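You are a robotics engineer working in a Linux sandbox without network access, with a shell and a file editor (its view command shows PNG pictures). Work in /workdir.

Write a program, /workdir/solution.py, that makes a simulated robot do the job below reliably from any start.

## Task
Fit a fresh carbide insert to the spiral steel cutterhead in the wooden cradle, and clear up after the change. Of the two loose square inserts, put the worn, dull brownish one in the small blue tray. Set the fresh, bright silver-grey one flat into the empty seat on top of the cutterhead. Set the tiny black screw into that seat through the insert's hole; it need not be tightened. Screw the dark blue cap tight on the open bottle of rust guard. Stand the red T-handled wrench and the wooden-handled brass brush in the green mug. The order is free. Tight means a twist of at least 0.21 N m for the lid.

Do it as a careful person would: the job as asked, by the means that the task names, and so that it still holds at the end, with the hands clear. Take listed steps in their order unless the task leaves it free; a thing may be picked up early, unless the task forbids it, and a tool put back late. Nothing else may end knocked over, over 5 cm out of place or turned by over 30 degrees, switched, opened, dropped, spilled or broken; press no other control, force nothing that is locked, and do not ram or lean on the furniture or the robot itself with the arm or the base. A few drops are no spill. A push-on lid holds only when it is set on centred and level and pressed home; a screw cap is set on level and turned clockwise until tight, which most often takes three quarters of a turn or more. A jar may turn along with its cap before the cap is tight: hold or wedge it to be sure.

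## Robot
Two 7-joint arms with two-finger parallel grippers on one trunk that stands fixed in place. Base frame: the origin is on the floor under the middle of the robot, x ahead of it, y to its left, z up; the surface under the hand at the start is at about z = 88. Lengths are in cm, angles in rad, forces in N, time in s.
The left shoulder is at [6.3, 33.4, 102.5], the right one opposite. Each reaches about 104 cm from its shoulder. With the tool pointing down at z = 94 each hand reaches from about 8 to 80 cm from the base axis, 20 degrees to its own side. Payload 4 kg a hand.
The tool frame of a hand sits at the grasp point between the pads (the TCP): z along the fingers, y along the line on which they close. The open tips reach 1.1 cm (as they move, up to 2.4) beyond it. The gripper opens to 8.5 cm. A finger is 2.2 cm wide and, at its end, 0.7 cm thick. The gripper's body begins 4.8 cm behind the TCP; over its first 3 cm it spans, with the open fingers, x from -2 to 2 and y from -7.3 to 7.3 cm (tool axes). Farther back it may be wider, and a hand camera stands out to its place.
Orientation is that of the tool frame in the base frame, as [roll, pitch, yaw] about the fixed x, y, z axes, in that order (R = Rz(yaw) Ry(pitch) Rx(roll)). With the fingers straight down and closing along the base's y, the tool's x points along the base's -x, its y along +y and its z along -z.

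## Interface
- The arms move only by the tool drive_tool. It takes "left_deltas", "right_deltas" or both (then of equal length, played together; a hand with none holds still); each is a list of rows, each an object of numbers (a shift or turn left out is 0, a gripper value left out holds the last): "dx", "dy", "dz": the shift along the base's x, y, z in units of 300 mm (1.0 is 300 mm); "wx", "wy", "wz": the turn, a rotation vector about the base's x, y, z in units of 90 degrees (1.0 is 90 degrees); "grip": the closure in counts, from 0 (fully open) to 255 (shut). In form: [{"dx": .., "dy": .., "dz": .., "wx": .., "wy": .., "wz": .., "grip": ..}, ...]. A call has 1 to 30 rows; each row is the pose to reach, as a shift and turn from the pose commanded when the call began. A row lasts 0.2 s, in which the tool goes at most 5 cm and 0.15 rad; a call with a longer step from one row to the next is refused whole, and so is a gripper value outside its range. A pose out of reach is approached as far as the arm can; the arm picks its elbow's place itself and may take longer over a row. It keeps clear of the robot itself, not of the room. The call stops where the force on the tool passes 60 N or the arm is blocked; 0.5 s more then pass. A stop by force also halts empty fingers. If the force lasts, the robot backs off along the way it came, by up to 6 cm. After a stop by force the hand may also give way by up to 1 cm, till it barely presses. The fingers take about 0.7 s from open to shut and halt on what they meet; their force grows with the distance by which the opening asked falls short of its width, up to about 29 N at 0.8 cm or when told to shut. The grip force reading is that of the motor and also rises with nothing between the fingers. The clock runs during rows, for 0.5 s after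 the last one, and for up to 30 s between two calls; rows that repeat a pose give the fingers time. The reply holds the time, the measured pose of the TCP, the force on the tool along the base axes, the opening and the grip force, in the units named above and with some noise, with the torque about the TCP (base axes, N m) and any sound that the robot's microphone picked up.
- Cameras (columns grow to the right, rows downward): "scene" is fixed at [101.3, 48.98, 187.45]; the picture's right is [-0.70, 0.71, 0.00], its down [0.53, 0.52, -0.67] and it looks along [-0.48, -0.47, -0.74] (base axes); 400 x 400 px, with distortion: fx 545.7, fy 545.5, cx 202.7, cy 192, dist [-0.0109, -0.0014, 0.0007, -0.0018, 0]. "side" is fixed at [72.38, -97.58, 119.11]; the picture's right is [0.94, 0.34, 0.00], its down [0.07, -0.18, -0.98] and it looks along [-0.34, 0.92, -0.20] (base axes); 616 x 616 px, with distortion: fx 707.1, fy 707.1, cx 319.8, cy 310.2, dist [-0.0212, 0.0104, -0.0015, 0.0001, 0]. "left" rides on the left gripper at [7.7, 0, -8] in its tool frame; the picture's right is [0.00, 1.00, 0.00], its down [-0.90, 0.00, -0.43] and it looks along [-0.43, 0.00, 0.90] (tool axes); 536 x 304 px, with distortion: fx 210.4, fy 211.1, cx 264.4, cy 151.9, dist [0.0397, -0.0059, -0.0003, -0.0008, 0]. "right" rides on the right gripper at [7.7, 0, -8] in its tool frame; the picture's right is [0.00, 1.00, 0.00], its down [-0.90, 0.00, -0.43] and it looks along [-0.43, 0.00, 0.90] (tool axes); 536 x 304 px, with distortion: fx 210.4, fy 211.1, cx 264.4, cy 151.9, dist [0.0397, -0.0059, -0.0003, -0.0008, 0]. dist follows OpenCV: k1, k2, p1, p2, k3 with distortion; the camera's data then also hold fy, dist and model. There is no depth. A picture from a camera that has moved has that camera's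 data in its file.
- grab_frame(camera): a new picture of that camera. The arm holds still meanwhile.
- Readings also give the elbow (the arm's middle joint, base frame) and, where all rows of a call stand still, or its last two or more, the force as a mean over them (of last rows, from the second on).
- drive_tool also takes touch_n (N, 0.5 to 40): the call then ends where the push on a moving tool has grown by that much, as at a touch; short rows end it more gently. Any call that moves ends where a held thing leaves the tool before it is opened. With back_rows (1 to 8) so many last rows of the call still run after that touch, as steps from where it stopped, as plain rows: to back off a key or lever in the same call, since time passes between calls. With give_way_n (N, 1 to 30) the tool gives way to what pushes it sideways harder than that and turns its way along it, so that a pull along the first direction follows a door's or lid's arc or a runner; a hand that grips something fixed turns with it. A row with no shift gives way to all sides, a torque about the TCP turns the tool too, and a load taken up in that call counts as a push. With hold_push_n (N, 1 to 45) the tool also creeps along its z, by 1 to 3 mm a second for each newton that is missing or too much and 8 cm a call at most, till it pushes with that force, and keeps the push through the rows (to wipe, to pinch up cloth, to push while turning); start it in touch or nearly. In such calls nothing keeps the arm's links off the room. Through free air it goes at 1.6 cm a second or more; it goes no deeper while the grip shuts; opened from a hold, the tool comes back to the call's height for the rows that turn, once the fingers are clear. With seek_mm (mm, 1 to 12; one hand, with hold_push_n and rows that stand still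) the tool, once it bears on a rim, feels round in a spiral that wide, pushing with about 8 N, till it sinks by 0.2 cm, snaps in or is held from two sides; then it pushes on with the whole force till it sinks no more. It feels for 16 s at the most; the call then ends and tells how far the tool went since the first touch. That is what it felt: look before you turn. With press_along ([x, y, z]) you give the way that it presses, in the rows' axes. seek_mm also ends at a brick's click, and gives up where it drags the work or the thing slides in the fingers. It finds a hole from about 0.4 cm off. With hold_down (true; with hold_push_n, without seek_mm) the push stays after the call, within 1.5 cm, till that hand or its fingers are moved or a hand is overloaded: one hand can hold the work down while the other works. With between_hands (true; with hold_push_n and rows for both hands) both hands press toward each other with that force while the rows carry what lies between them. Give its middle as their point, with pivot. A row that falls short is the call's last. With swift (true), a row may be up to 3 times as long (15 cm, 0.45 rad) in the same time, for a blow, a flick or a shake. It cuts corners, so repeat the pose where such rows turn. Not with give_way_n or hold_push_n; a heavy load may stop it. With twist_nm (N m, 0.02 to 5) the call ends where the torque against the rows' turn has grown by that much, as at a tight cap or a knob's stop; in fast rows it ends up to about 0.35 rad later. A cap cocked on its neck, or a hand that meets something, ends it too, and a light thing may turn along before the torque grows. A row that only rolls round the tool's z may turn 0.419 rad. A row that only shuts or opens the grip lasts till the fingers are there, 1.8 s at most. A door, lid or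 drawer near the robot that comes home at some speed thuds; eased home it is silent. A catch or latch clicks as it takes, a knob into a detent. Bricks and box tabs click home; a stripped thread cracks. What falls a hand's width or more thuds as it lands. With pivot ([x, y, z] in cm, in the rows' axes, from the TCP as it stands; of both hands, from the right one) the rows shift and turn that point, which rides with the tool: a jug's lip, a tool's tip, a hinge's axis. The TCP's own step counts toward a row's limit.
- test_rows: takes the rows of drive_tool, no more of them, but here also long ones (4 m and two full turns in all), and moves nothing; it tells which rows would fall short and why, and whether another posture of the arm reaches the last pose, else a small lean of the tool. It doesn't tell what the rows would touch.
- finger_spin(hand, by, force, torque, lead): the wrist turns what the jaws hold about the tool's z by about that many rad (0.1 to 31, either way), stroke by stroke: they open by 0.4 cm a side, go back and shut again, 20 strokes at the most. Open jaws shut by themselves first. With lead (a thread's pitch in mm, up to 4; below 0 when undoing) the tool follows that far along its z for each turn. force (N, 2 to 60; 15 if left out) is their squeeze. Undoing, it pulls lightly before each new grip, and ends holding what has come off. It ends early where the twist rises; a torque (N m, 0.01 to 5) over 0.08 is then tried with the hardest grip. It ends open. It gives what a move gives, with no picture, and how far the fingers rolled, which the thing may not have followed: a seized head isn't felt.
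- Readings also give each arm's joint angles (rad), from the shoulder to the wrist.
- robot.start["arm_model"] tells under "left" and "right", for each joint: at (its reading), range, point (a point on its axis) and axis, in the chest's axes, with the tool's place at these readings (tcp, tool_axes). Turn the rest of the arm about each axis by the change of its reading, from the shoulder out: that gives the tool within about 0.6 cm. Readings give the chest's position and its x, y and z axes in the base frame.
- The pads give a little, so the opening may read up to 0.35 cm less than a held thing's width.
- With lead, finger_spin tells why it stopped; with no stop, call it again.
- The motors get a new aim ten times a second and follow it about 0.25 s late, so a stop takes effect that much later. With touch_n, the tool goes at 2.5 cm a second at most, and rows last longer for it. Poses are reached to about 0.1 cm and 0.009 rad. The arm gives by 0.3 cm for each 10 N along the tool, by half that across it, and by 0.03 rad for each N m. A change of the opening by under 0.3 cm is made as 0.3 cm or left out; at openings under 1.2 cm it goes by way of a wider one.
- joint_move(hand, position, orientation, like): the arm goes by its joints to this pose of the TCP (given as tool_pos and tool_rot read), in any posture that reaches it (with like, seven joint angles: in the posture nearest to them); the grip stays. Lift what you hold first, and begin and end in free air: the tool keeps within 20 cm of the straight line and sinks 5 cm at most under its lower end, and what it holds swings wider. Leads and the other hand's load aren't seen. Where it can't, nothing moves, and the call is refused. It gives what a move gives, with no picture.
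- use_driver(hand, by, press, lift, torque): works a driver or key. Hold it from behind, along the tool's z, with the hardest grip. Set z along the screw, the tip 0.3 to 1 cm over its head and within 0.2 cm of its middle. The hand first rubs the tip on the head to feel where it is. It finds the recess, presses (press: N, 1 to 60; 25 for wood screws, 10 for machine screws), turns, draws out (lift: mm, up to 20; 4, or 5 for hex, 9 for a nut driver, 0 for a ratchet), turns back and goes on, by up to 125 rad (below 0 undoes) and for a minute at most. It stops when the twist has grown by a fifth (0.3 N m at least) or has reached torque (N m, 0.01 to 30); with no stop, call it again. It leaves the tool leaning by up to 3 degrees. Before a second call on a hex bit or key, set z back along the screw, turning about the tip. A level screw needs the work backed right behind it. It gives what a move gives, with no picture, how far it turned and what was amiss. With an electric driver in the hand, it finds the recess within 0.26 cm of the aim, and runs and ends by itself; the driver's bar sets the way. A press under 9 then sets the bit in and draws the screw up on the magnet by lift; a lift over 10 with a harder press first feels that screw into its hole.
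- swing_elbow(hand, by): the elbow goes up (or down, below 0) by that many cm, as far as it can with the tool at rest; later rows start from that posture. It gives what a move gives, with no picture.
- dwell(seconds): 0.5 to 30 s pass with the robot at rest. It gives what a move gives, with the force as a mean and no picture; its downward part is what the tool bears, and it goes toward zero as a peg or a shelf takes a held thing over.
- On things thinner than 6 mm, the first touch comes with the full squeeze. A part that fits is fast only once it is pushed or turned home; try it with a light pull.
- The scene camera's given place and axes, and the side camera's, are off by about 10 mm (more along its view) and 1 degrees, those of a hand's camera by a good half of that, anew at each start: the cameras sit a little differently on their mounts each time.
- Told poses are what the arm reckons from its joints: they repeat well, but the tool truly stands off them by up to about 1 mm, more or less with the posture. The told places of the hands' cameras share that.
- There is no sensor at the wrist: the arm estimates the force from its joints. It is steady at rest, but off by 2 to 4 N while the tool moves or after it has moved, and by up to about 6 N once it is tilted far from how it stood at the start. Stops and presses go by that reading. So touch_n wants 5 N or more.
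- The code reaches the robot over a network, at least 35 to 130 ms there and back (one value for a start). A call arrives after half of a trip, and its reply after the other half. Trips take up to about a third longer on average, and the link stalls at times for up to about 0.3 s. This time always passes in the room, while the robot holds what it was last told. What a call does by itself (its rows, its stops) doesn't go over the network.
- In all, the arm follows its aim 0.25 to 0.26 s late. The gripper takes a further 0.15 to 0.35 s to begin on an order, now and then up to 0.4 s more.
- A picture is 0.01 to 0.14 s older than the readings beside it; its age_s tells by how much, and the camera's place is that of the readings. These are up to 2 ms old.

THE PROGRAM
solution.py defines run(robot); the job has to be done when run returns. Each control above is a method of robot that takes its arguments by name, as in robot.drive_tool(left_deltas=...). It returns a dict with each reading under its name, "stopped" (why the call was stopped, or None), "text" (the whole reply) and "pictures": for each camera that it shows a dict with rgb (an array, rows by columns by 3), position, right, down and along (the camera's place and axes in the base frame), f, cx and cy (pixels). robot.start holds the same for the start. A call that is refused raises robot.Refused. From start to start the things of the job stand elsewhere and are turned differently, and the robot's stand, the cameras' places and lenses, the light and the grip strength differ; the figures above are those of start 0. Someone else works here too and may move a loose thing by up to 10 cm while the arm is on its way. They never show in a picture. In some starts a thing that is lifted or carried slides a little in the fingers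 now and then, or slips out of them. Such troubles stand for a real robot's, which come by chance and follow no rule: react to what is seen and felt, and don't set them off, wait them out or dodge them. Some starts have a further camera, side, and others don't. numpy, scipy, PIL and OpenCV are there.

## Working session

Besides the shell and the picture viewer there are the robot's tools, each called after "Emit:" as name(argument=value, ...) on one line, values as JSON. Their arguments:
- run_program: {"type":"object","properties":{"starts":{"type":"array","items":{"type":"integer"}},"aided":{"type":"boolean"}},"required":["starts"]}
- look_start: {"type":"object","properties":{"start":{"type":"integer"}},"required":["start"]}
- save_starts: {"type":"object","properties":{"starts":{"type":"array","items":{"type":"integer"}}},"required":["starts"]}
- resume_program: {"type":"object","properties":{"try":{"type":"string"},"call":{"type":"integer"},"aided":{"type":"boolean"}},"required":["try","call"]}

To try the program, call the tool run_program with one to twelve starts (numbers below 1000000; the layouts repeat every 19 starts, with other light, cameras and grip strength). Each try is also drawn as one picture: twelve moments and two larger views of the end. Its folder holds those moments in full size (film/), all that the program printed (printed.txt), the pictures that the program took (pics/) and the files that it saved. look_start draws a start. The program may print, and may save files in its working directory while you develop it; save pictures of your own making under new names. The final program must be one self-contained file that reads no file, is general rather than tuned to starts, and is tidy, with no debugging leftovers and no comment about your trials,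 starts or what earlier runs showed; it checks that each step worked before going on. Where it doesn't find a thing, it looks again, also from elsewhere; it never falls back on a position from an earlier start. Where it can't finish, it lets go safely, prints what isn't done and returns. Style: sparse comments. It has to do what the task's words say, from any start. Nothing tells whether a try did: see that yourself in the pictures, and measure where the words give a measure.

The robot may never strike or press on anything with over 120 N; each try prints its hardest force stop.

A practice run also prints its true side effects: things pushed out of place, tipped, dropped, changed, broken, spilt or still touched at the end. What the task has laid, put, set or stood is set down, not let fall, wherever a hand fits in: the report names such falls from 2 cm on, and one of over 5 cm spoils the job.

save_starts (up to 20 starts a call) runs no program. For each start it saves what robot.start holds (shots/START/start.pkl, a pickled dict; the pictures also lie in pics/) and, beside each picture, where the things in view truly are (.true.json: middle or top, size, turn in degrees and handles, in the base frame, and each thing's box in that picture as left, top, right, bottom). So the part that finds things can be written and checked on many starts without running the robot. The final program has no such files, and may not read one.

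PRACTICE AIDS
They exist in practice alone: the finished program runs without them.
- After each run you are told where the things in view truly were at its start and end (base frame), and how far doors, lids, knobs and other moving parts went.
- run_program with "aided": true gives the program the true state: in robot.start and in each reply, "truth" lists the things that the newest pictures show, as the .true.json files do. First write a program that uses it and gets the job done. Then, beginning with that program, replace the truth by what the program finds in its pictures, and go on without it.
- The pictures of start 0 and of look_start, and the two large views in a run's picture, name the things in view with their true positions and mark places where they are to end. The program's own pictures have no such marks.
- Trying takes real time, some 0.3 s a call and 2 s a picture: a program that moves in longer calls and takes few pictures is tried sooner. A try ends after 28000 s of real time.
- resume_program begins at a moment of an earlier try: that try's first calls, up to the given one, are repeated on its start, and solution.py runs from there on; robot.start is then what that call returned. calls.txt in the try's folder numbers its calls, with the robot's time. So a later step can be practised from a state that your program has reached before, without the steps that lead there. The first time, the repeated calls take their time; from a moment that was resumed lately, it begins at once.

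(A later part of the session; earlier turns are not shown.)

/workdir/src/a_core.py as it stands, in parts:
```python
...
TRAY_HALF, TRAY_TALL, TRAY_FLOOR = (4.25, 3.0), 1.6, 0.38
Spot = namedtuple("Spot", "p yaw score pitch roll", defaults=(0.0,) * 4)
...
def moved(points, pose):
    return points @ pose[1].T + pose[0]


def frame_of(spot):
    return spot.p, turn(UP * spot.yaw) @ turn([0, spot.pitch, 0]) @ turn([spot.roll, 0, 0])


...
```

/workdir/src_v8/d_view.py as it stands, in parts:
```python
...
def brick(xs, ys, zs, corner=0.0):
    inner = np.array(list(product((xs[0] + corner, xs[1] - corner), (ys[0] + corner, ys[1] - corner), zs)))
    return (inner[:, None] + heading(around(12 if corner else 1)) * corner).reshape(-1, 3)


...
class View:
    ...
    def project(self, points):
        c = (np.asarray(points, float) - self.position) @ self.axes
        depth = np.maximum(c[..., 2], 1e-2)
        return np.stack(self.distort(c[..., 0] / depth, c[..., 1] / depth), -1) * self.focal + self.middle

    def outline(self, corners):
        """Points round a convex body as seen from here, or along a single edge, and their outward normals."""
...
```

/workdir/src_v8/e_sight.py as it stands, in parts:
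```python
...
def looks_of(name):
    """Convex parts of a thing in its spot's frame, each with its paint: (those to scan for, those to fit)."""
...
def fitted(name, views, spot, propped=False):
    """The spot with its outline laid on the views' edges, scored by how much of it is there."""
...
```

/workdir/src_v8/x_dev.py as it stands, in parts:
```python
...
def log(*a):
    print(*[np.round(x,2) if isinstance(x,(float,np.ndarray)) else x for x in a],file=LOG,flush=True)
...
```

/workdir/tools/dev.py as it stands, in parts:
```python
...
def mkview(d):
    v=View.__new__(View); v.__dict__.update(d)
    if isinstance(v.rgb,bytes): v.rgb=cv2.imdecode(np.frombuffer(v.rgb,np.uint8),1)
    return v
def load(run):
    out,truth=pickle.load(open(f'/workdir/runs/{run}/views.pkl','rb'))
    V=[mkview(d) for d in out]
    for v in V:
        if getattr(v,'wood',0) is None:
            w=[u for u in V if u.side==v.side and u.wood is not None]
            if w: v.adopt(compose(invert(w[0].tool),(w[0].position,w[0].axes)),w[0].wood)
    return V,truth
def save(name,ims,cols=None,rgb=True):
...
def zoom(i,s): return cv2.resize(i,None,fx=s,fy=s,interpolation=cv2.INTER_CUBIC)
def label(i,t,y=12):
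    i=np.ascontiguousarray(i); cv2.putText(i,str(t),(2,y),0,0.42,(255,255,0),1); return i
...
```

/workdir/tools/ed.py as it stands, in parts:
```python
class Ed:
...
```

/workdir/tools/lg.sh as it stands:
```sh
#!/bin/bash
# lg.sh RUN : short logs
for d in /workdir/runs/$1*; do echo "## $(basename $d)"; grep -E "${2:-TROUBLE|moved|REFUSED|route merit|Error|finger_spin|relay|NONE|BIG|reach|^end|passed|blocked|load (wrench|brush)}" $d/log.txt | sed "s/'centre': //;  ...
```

Emit:
run_program(starts=[1015,1016,2001,2002,2003,2004], aided=true)

```text
start 1015: the program ran to its end; ended at 473 s after 216 calls; force stops 0; side effects: none; picture: runs/073_start1015/film.png
truly, at the start (base frame, cm): worn carbide insert middle [26.6, -34.0, 88.1], turned 68.0 degrees; insert tray middle [67.3, -27.3, 88.8], turned -40.0 degrees; carbide insert middle [40.8, -31.0, 88.1], turned 167.0 degrees; top insert seat top [47.9, 7.0, 95.2], turned -108.0 degrees; insert screw middle [37.0, -9.1, 88.4], turned 65.0 degrees; rust guard bottle middle [28.9, -11.7, 96.1], turned -124.0 degrees; star wrench middle [77.7, -3.2, 88.9], turned -69.0 degrees; mug top [25.3, 2.0, 88.7], turned 80.0 degrees; brass brush middle [56.1, 6.9, 88.9], turned -87.0 degrees; helical cutterhead middle [47.9, 8.0, 92.3], turned -90.0 degrees; mug middle [25.6, 3.8, 92.7], turned 80.0 degrees; walnut panel middle [50.9, -39.0, 88.9], turned -90.0 degrees; cutterhead cradle middle [47.9, 7.0, 90.3], turned -90.0 degrees; polishing block middle [48.4, -26.0, 89.6], turned -5.0 degrees; lid middle [25.0, -25.0, 88.8], turned -90.0 degrees; sanding block middle [48.4, -55.0, 89.5], turned -5.0 degrees
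truly, at the end (base frame, cm): worn carbide insert middle [67.3, -27.3, 88.5], turned -130.0 degrees; insert tray middle [67.3, -27.3, 88.8], turned -40.0 degrees; carbide insert middle [47.9, 7.0, 95.4], turned 162.0 degrees; top insert seat top [47.9, 7.0, 95.2], turned -108.0 degrees; insert screw middle [47.9, 7.0, 95.5], turned -98.0 degrees; rust guard bottle middle [28.8, -11.8, 96.1], turned -124.0 degrees; star wrench middle [25.0, 1.1, 94.4], turned -122.0 degrees; mug top [25.3, 2.0, 88.7], turned 80.0 degrees; brass brush middle [24.6, 4.2, 98.6], turned -33.0 degrees; beech blank middle [27.4, -63.0, 90.0], turned -85.0 degrees; wax tin lid middle [40.4, -65.0, 91.6], turned -90.0 degrees; wax tin middle [40.4, -65.0, 89.9], turned -90.0 degrees; pine board middle [36.5, 74.0, 89.4], turned -90.0 degrees; sanding block middle [48.4, -55.0, 89.5], turned -5.0 degrees; low-angle block plane middle [53.4, 63.5, 90.6], turned -86.0 degrees; beeswax puck middle [51.4, -67.0, 89.1], turned -90.0 degrees
all done

start 1016: the program ran to its end; ended at 634 s after 288 calls; force stops 0; side effects: none; picture: runs/073_start1016/film.png
truly, at the start (base frame, cm): worn carbide insert middle [25.4, -27.8, 88.1], turned 76.0 degrees; insert tray middle [43.6, -7.6, 88.8], turned 96.0 degrees; carbide insert middle [51.4, -9.6, 88.1], turned -1.0 degrees; top insert seat top [52.9, 7.0, 95.2], turned -108.0 degrees; insert screw middle [36.2, -16.3, 88.4], turned -99.0 degrees; rust guard bottle middle [26.1, -34.7, 96.1], turned 32.0 degrees; star wrench middle [70.7, -24.1, 88.9], turned 44.0 degrees; mug top [39.3, 27.3, 88.7], turned 123.0 degrees; brass brush middle [61.1, 6.9, 88.9], turned -87.0 degrees; helical cutterhead middle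 [52.9, 8.0, 92.3], turned -90.0 degrees; cutterhead cradle middle [52.9, 7.0, 90.3], turned -90.0 degrees; lid middle [30.0, -25.0, 88.8], turned -90.0 degrees; mug middle [38.3, 28.8, 92.7], turned 123.0 degrees; bench dog middle [68.4, 11.9, 89.1], turned -10.0 degrees; bench dog middle [69.2, -4.1, 89.1], turned 5.0 degrees; polishing block middle [53.4, -26.0, 89.6], turned -5.0 degrees
truly, at the end (base frame, cm): worn carbide insert middle [43.6, -7.6, 88.5], turned 96.0 degrees; insert tray middle [43.6, -7.6, 88.8], turned 96.0 degrees; carbide insert middle [52.9, 7.0, 95.4], turned 162.0 degrees; top insert seat top [52.9, 7.0, 95.2], turned -108.0 degrees; insert screw middle [52.9, 7.0, 95.5], turned -21.0 degrees; rust guard bottle middle [26.0, -34.7, 96.1], turned 32.0 degrees; star wrench middle [39.0, 28.0, 94.4], turned 106.0 degrees; mug top [39.3, 27.3, 88.7], turned 123.0 degrees; brass brush middle [39.1, 25.9, 98.7], turned 8.0 degrees; lid middle [26.0, -34.7, 103.9], turned 1.0 degrees; beech blank middle [32.4, -63.0, 90.0], turned -85.0 degrees; wax tin lid middle [45.4, -65.0, 91.6], turned -90.0 degrees; wax tin middle [45.4, -65.0, 89.9], turned -90.0 degrees; sanding block middle [53.4, -55.0, 89.5], turned -5.0 degrees; mug middle [38.3, 28.8, 92.7], turned 123.0 degrees; beeswax puck middle [56.4, -67.0, 89.1], turned -90.0 degrees
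all done

start 2001: the program ran to its end; ended at 492 s after 227 calls; force stops 0; side effects: none; picture: runs/073_start2001/film.png
truly, at the start (base frame, cm): worn carbide insert middle [39.3, -25.0, 88.1], turned -77.0 degrees; insert tray middle [37.5, -1.6, 88.8], turned -176.0 degrees; carbide insert middle [38.4, -9.9, 88.1], turned 54.0 degrees; top insert seat top [52.9, 12.0, 95.2], turned -108.0 degrees; insert screw middle [44.9, 1.2, 88.4], turned -106.0 degrees; rust guard bottle middle [43.2, -18.6, 96.1], turned 169.0 degrees; star wrench middle [68.8, -8.9, 88.9], turned -93.0 degrees; mug top [31.4, 28.2, 88.7], turned -21.0 degrees; brass brush middle [61.1, 11.9, 88.9], turned -87.0 degrees; polishing block middle [53.4, -21.0, 89.6], turned -5.0 degrees; helical cutterhead middle [52.9, 13.0, 92.3], turned -90.0 degrees; lid middle [30.0, -20.0, 88.8], turned -90.0 degrees; mug middle [33.1, 27.5, 92.7], turned -21.0 degrees; cutterhead cradle middle [52.9, 12.0, 90.3], turned -90.0 degrees; walnut panel middle [55.9, -34.0, 88.9], turned -90.0 degrees; bench dog middle [69.2, 0.9, 89.1], turned 5.0 degrees
truly, at the end (base frame, cm): worn carbide insert middle [37.5, -1.6, 88.5], turned -85.0 degrees; insert tray middle [37.5, -1.6, 88.8], turned -176.0 degrees; carbide insert middle [53.0, 12.0, 95.4], turned 72.0 degrees; top insert seat top [53.0, 12.0, 95.2], turned -108.0 degrees; insert screw middle [53.0, 12.0, 95.5], turned 152.0 degrees; rust guard bottle middle [43.2, -18.6, 96.1], turned 169.0 degrees; star wrench middle [30.7, 27.9, 94.3], turned -164.0 degrees; mug top [31.4, 28.2, 88.7], turned -21.0 degrees; brass brush middle [32.6, 28.2, 98.7], turned 163.0 degrees; beech blank middle [32.4, -58.0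, 90.0], turned -85.0 degrees; wax tin lid middle [45.4, -60.0, 91.6], turned -90.0 degrees; wax tin middle [45.4, -60.0, 89.9], turned -90.0 degrees; pine board middle [41.5, 79.0, 89.4], turned -90.0 degrees; sanding block middle [53.4, -50.0, 89.5], turned -5.0 degrees; mug middle [33.1, 27.5, 92.7], turned -21.0 degrees; wooden mallet middle [44.4, -76.0, 91.0], turned 2.0 degrees
all done

start 2002: the program ran to its end; ended at 493 s after 223 calls; force stops 0; side effects: none; picture: runs/073_start2002/film.png
truly, at the start (base frame, cm): worn carbide insert middle [41.1, -16.0, 88.1], turned 37.0 degrees; insert tray middle [67.3, -18.7, 88.8], turned -171.0 degrees; carbide insert middle [31.8, -25.5, 88.1], turned 105.0 degrees; top insert seat top [52.9, 12.0, 95.2], turned -108.0 degrees; insert screw middle [27.4, 20.0, 88.4], turned -58.0 degrees; rust guard bottle middle [49.2, -7.0, 96.1], turned -75.0 degrees; star wrench middle [64.0, -9.0, 88.9], turned -90.0 degrees; mug top [26.9, 10.0, 88.7], turned -43.0 degrees; brass brush middle [61.1, 11.9, 88.9], turned -87.0 degrees; mug middle [28.2, 8.8, 92.7], turned -43.0 degrees; lid middle [30.0, -20.0, 88.8], turned -90.0 degrees; polishing block middle [53.4, -21.0, 89.6], turned -5.0 degrees; helical cutterhead middle [52.9, 13.0, 92.3], turned -90.0 degrees; cutterhead cradle middle [52.9, 12.0, 90.3], turned -90.0 degrees; walnut panel middle [55.9, -34.0, 88.9], turned -90.0 degrees; sanding block middle [53.4, -50.0, 89.5], turned -5.0 degrees
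truly, at the end (base frame, cm): worn carbide insert middle [67.3, -18.6, 88.5], turned -81.0 degrees; insert tray middle [67.3, -18.7, 88.8], turned -171.0 degrees; carbide insert middle [52.9, 12.0, 95.4], turned -18.0 degrees; top insert seat top [52.9, 12.0, 95.2], turned -108.0 degrees; insert screw middle [52.9, 12.0, 95.5], turned -28.0 degrees; rust guard bottle middle [49.2, -7.0, 96.1], turned -75.0 degrees; star wrench middle [27.1, 9.3, 94.3], turned -46.0 degrees; mug top [26.9, 10.0, 88.7], turned -43.0 degrees; brass brush middle [26.7, 11.5, 98.7], turned -4.0 degrees; beech blank middle [32.4, -58.0, 90.0], turned -85.0 degrees; wax tin lid middle [45.4, -60.0, 91.6], turned -90.0 degrees; wax tin middle [45.4, -60.0, 89.9], turned -90.0 degrees; sanding block middle [53.4, -50.0, 89.5], turned -5.0 degrees; wooden mallet middle [44.4, -76.0, 91.0], turned 2.0 degrees; beeswax puck middle [56.4, -62.0, 89.1], turned -90.0 degrees; waterstone middle [52.4, 41.0, 89.8], turned -90.0 degrees
all done

start 2003: the program ran to its end; ended at 502 s after 242 calls; force stops 0; side effects: none; picture: runs/073_start2003/film.png
truly, at the start (base frame, cm): worn carbide insert middle [26.6, -34.0, 88.1], turned 68.0 degrees; insert tray middle [67.3, -27.3, 88.8], turned -40.0 degrees; carbide insert middle [40.8, -31.0, 88.1], turned 167.0 degrees; top insert seat top [47.9, 7.0, 95.2], turned -108.0 degrees; insert screw middle [37.0, -9.1, 88.4], turned 65.0 degrees; rust guard bottle middle [28.9, -11.7, 96.1], turned -124.0 degrees; star wrench middle [77.7, -3.2, 88.9], turned -69.0 degrees; mug top [25.3, 2.0, 88.7], turned 80.0 degrees; brass brush middle [56.1, 6.9, 88.9], turned -87.0 degrees; helical cutterhead middle [47.9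, 8.0, 92.3], turned -90.0 degrees; mug middle [25.6, 3.8, 92.7], turned 80.0 degrees; cutterhead cradle middle [47.9, 7.0, 90.3], turned -90.0 degrees; walnut panel middle [50.9, -39.0, 88.9], turned -90.0 degrees; polishing block middle [48.4, -26.0, 89.6], turned -5.0 degrees; lid middle [25.0, -25.0, 88.8], turned -90.0 degrees; sanding block middle [48.4, -55.0, 89.5], turned -5.0 degrees
truly, at the end (base frame, cm): worn carbide insert middle [67.4, -27.3, 88.5], turned -129.0 degrees; insert tray middle [67.3, -27.3, 88.8], turned -40.0 degrees; carbide insert middle [48.0, 6.9, 95.4], turned 162.0 degrees; top insert seat top [48.0, 7.0, 95.2], turned -108.0 degrees; insert screw middle [48.0, 7.0, 95.5], turned 87.0 degrees; rust guard bottle middle [28.8, -11.7, 96.1], turned -124.0 degrees; star wrench middle [24.3, 1.8, 94.3], turned -134.0 degrees; mug top [25.3, 2.0, 88.7], turned 80.0 degrees; brass brush middle [26.3, 3.1, 98.7], turned -39.0 degrees; beech blank middle [27.4, -63.0, 90.0], turned -85.0 degrees; wax tin lid middle [40.4, -65.0, 91.6], turned -90.0 degrees; wax tin middle [40.4, -65.0, 89.9], turned -90.0 degrees; sanding block middle [48.4, -55.0, 89.5], turned -5.0 degrees; beeswax puck middle [51.4, -67.0, 89.1], turned -90.0 degrees; waterstone middle [47.4, 36.0, 89.8], turned -90.0 degrees; wooden mallet middle [39.4, -81.0, 91.0], turned 2.0 degrees
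the worn slipped out
all done

start 2004: the program ran to its end; ended at 529 s after 242 calls; force stops 0; side effects: none; picture: runs/073_start2004/film.png
truly, at the start (base frame, cm): worn carbide insert middle [25.4, -27.8, 88.1], turned 76.0 degrees; insert tray middle [43.6, -7.6, 88.8], turned 96.0 degrees; carbide insert middle [51.4, -9.6, 88.1], turned -1.0 degrees; top insert seat top [52.9, 7.0, 95.2], turned -108.0 degrees; insert screw middle [36.2, -16.3, 88.4], turned -99.0 degrees; rust guard bottle middle [26.1, -34.7, 96.1], turned 32.0 degrees; star wrench middle [70.7, -24.1, 88.9], turned 44.0 degrees; mug top [39.3, 27.3, 88.7], turned 123.0 degrees; brass brush middle [61.1, 6.9, 88.9], turned -87.0 degrees; helical cutterhead middle [52.9, 8.0, 92.3], turned -90.0 degrees; lid middle [30.0, -25.0, 88.8], turned -90.0 degrees; cutterhead cradle middle [52.9, 7.0, 90.3], turned -90.0 degrees; mug middle [38.3, 28.8, 92.7], turned 123.0 degrees; polishing block middle [53.4, -26.0, 89.6], turned -5.0 degrees; walnut panel middle [55.9, -39.0, 88.9], turned -90.0 degrees; bench dog middle [68.4, 11.9, 89.1], turned -10.0 degrees
truly, at the end (base frame, cm): worn carbide insert middle [43.6, -7.6, 88.5], turned 142.0 degrees; insert tray middle [43.6, -7.6, 88.8], turned 96.0 degrees; carbide insert middle [52.9, 6.9, 95.4], turned -18.0 degrees; top insert seat top [52.9, 7.0, 95.2], turned -108.0 degrees; rust guard bottle middle [26.0, -34.7, 96.1], turned 32.0 degrees; star wrench middle [39.1, 27.9, 94.3], turned 105.0 degrees; mug top [39.3, 27.3, 88.7], turned 123.0 degrees; brass brush middle [37.8, 25.7, 98.6], turned 13.0 degrees; lid middle [26.0, -34.7, 103.8], turned 0.0 degrees; beech blank middle [32.4,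 -63.0, 90.0], turned -85.0 degrees; wax tin lid middle [45.4, -65.0, 91.6], turned -90.0 degrees; wax tin middle [45.4, -65.0, 89.9], turned -90.0 degrees; pine board middle [41.5, 74.0, 89.4], turned -90.0 degrees; sanding block middle [53.4, -55.0, 89.5], turned -5.0 degrees; mug middle [38.3, 28.8, 92.7], turned 123.0 degrees; beeswax puck middle [56.4, -67.0, 89.1], turned -90.0 degrees
all done
```

```bash
cd /workdir && for d in runs/073*; do echo "## $(basename $d) $(grep calibrated $d/log.txt | awk '{print $3}' | tr '\n' ' ')"; awk '/== step worn/,/== step fresh/' $d/log.txt | grep -E "feel|tray|confirm|TROUBLE" | tail -4 | cut -c1-110; done; tools/lg.sh 073_start1016 "TROUBLE|moved|NONE|BIG|== step|relay" 110
```

```text
## 073_start1015 0.26 0.16 
  sight tray v22 score 0.94 at [ 67.3 -27.4] yaw -40 err [-0.01 -0.06] 0
  feel False right #83 t 220.3 [ 67.28 -27.37  91.05] F [-0.6  0.   0.8] open 1.47 7.8
  confirm worn v23 share 1.0 off [ 0.03 -0.01]
  sight tray v24 score 0.94 at [ 67.3 -27.4] yaw -40 err [ 0.01 -0.07] 0
## 073_start1016 1.0 0.26 
  sight tray v28 score 0.96 at [43.6 -7.6] yaw -84 err [-0.04 -0.01] -0
  feel False left #117 t 283.0 [43.58 -7.59 91.03] F [-2.5 -0.4  0.2] open 1.47 10.8
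  confirm worn v29 share 1.0 off [0.03 0.03]
  sight tray v30 score 0.97 at [43.5 -7.6] yaw -84 err [-0.08 -0.02] -0
## 073_start2001 0.17 0.13 
  sight tray v25 score 0.92 at [37.5 -1.7] yaw 4 err [-0.01 -0.1 ] 0
  feel False right #98 t 241.1 [37.56 -1.73 90.99] F [ 3.  -1.6  1.4] open 1.48 2.3
  confirm worn v26 share 1.0 off [-0.04 -0.01]
  sight tray v27 score 0.80 at [37.5 -1.7] yaw 4 err [ 0.   -0.07] 0
## 073_start2002 0.12 0.27 
  sight tray v22 score 0.69 at [ 67.3 -18.6] yaw 9 err [-0.03  0.09] -0
  feel False right #80 t 214.8 [ 67.23 -18.52  91.01] F [ 0.  -0.8  2.2] open 1.48 4.2
  confirm worn v23 share 1.0 off [-0.03  0.01]
  sight tray v24 score 0.71 at [ 67.3 -18.6] yaw 9 err [-0.02  0.09] -0
## 073_start2003 1.0 0.26 
  sight tray v27 score 0.97 at [ 67.3 -27.3] yaw -40 err [-0.02 -0.03] 0
  feel False right #101 t 234.6 [ 67.32 -27.34  91.02] F [ 1.2  0.2 -0.3] open 1.47 1.9
  confirm worn v28 share 1.0 off [0.02 0.01]
  sight tray v29 score 0.95 at [ 67.3 -27.4] yaw -40 err [-0.01 -0.06] 0
## 073_start2004 1.0 0.28 
  sight tray v25 score 0.97 at [43.6 -7.6] yaw -84 err [-0.02  0.04] 0
  feel False left #99 t 233.1 [43.57 -7.58 91.02] F [-0.6  1.6  0.6] open 1.48 7.2
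  confirm worn v26 share 1.0 off [-0.01  0.02]
  sight tray v27 score 0.96 at [43.6 -7.5] yaw -84 err [-0.03  0.09] 0
## 073_start1016
== step cap #34 t 67.1
== step worn #66 t 190.3
  relay [ 30.   -21.    88.25] 77.43 cpu 0.43
== step fresh #121 t 286.0
== step screw #157 t 344.0
== step wrench #221 t 485.4
  relay [ 66.   -15.    88.97] 270.0 cpu 1.62
== step brush #258 t 559.0
```

```bash
cd /workdir && python3 - <<'EOF'
import glob,re,collections,numpy as np
S=collections.defaultdict(list); N=collections.Counter()
for f in [f for p in ('05[6-9]','06[0-25]','073') for f in glob.glob(f'runs/{p}*/log.txt')]:
    for l in open(f):
        m=re.match(r'\s+(sight|locate) (\w+) (v?\d+) (score ([\d.]+)|NONE)',l)
        if not m or m[1]=='locate' and m[3]!='12': continue
        if m[5]: S[m[1],m[2]].append((float(m[5]),f.split('/')[1][:3]+'_'+f.split('start')[1].split('/')[0]))
        else: N[m[1],m[2]]+=1
for k in sorted(S):
    s=sorted(S[k]); print(*k,len(s),'none',N[k],'med',s[len(s)//2][0],'low',' '.join(f'{a}' for a,b in s[:6]),s[0][1])
EOF
```

```text
locate bottle 102 none 0 med 0.77 low 0.68 0.69 0.69 0.7 0.7 0.7 058_99
locate brush 102 none 0 med 0.82 low 0.67 0.69 0.69 0.7 0.72 0.73 062_150
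locate cap 102 none 0 med 0.98 low 0.78 0.81 0.83 0.83 0.83 0.84 057_82
locate fresh 102 none 0 med 0.93 low 0.48 0.52 0.58 0.68 0.69 0.7 060_129
locate mug 102 none 0 med 0.96 low 0.87 0.88 0.9 0.91 0.91 0.91 060_126
locate screw 102 none 0 med 1.0 low 0.83 0.84 0.85 0.89 0.89 0.91 058_100
locate seat 102 none 6 med 0.97 low 0.83 0.84 0.85 0.86 0.88 0.9 059_104
locate tray 102 none 0 med 0.99 low 0.7 0.73 0.82 0.83 0.84 0.84 061_128
locate worn 106 none 0 med 0.78 low 0.29 0.41 0.42 0.47 0.5 0.51 059_106
locate wrench 102 none 0 med 0.95 low 0.84 0.84 0.84 0.84 0.84 0.84 056_73
sight bottle 307 none 0 med 0.84 low 0.59 0.63 0.64 0.65 0.65 0.65 059_116
sight brush 224 none 4 med 0.87 low 0.71 0.72 0.78 0.78 0.79 0.79 056_70
sight cap 214 none 0 med 1.0 low 1.0 1.0 1.0 1.0 1.0 1.0 056_70
sight fresh 233 none 2 med 1.0 low 0.47 0.63 0.67 0.68 0.69 0.71 059_112
sight mug 243 none 3 med 0.91 low 0.61 0.66 0.7 0.74 0.74 0.75 058_101
sight screw 207 none 1 med 0.91 low 0.81 0.86 0.88 0.88 0.88 0.88 056_76
sight seat 408 none 0 med 0.99 low 0.91 0.92 0.93 0.93 0.93 0.93 061_133
sight tray 111 none 1 med 0.94 low 0.69 0.69 0.69 0.7 0.7 0.7 061_137
sight worn 280 none 9 med 0.87 low 0.51 0.53 0.54 0.56 0.56 0.59 073_2004
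sight wrench 315 none 6 med 0.96 low 0.71 0.74 0.76 0.78 0.8 0.81 065_153
```

```bash
cd /workdir/tools && cat > v3.py <<'EOF'
from dev import *
import re
cases=[]
for f in [f for p in ('05[6-9]','06[0-25]','073') for f in sorted(glob.glob(f'/workdir/runs/{p}*/log.txt'))]:
    for l in open(f):
        m=re.match(r'\s+sight tray v(\d+) score ([\d.]+)',l)
        if m: cases.append((float(m[2]),f.split('/')[3],int(m[1])))
cases.sort(); out=[]
for s,run,i in cases[:14]+cases[14::5]:
    raw,_=pickle.load(open(f'/workdir/runs/{run}/views.pkl','rb')); out.append((s,run,raw[i],raw[:12] if 0 else None))
pickle.dump(out,open('trays.pkl','wb'))
ims=[]
for s,run,d,_ in out[:14:5]:
    v=mkview(d); sp=fitted('tray',[v],Spot(*d['spots']['tray']))
    im=zoom(v.rgb,3).copy()
    pts,n=v.outline(moved(looks_of('tray')[1][0][1],frame_of(sp)))
    for u in v.project(pts): cv2.circle(im,tuple(int(x) for x in (u+0.5)*3),1,(255,255,0),-1)
    ims.append(label(im[250:750,520:1080],f'{run} {sp.score:.2f}'))
save('a',ims)
EOF
PYTHONPATH=.:$PYTHONPATH python3 v3.py
```

```text
(no output)
```

View /workdir/view/a.png

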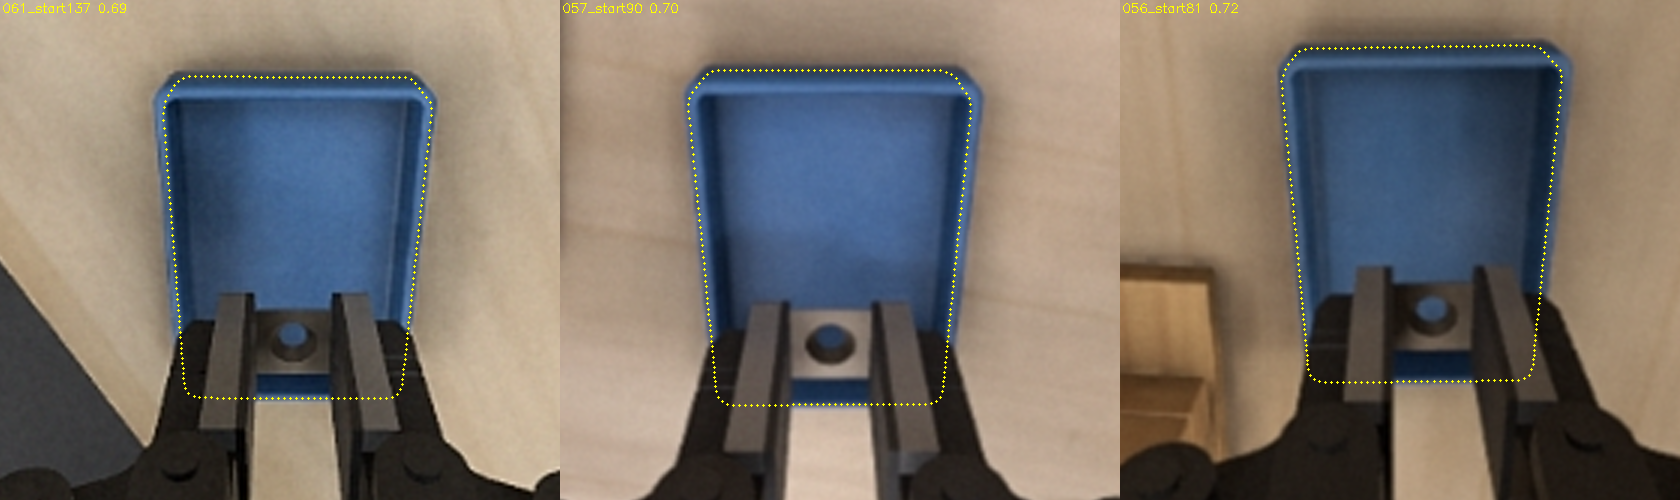

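```bash
cd /workdir/tools && cat > v4.py <<'EOF'
from dev import *
out=pickle.load(open('trays.pkl','rb'))
close=[(mkview(d),Spot(*d['spots']['tray'])) for s,run,d,_ in out]
surv=[]
for run in sorted({r for _,r,_,_ in out})[:22]+['061_start128']:
    V,T=load(run); surv.append((V[:12],Spot(*V[12].spots['tray']))); del V
_l=looks_of
for g,low in ((0,0.2),(0.06,0.2),(0.1,0.15),(0.15,0.1)):
    def looks_of(name):
        parts=[("blue", brick((-4.1-g, 4.1+g), (-2.85-g, 2.85+g), (low - TRAY_TALL, 0), 0.4))]
        return parts,parts
    a=np.sort([fitted('tray',[v],s).score for v,s in close]); b=np.sort([fitted('tray',V,s).score for V,s in surv])
    print(g,'close',a[:5].round(2),np.median(a).round(2),'survey',b[:5].round(2),np.median(b).round(2))
EOF
PYTHONPATH=.:$PYTHONPATH python3 v4.py
```

```text
0 close [0.08 0.31 0.69 0.69 0.69] 0.82 survey [0.7  0.74 0.84 0.91 0.96] 0.99
0.06 close [0.08 0.31 0.69 0.69 0.69] 0.82 survey [0.7  0.74 0.84 0.91 0.96] 0.99
0.1 close [0.08 0.31 0.69 0.69 0.69] 0.82 survey [0.7  0.74 0.84 0.91 0.96] 0.99
0.15 close [0.08 0.31 0.69 0.69 0.69] 0.82 survey [0.7  0.74 0.84 0.91 0.96] 0.99
```

```bash
cd /workdir/tools && sed -i 's/^    a=np.sort/    sys.modules["dev"].looks_of=looks_of; a=np.sort/' v4.py && PYTHONPATH=.:$PYTHONPATH python3 v4.py
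```

```text
0 close [0.08 0.31 0.69 0.69 0.69] 0.82 survey [0.7  0.74 0.84 0.91 0.96] 0.99
0.06 close [0.08 0.3  0.82 0.87 0.88] 0.92 survey [0.75 0.78 0.81 0.84 0.89] 0.95
0.1 close [0.07 0.27 0.68 0.69 0.76] 0.88 survey [0.65 0.68 0.68 0.7  0.8 ] 0.85
0.15 close [0.08 0.3  0.62 0.64 0.64] 0.74 survey [0.53 0.53 0.56 0.58 0.58] 0.62
```

```bash
cd /workdir/tools && PYTHONPATH=.:$PYTHONPATH python3 - <<'EOF'
from ed import Ed
R=Ed('e_sight.py')
R('brick((-4.1, 4.1), (-2.85, 2.85), (0.2 - TRAY_TALL, 0), 0.4)','brick((-4.15, 4.15), (-2.9, 2.9), (0.2 - TRAY_TALL, 0), 0.4)')
EOF
cd /workdir; tools/build.sh; awk 'length>120{print FILENAME": "FNR}' solution.py; tail -5 solution.py; rm -rf src_v9; cp -r src src_v9
```

```text
1857 solution.py


def run(robot):
    left = Job(robot).work()
    print(f"not done: {', '.join(left)}" if left else "all done")
```

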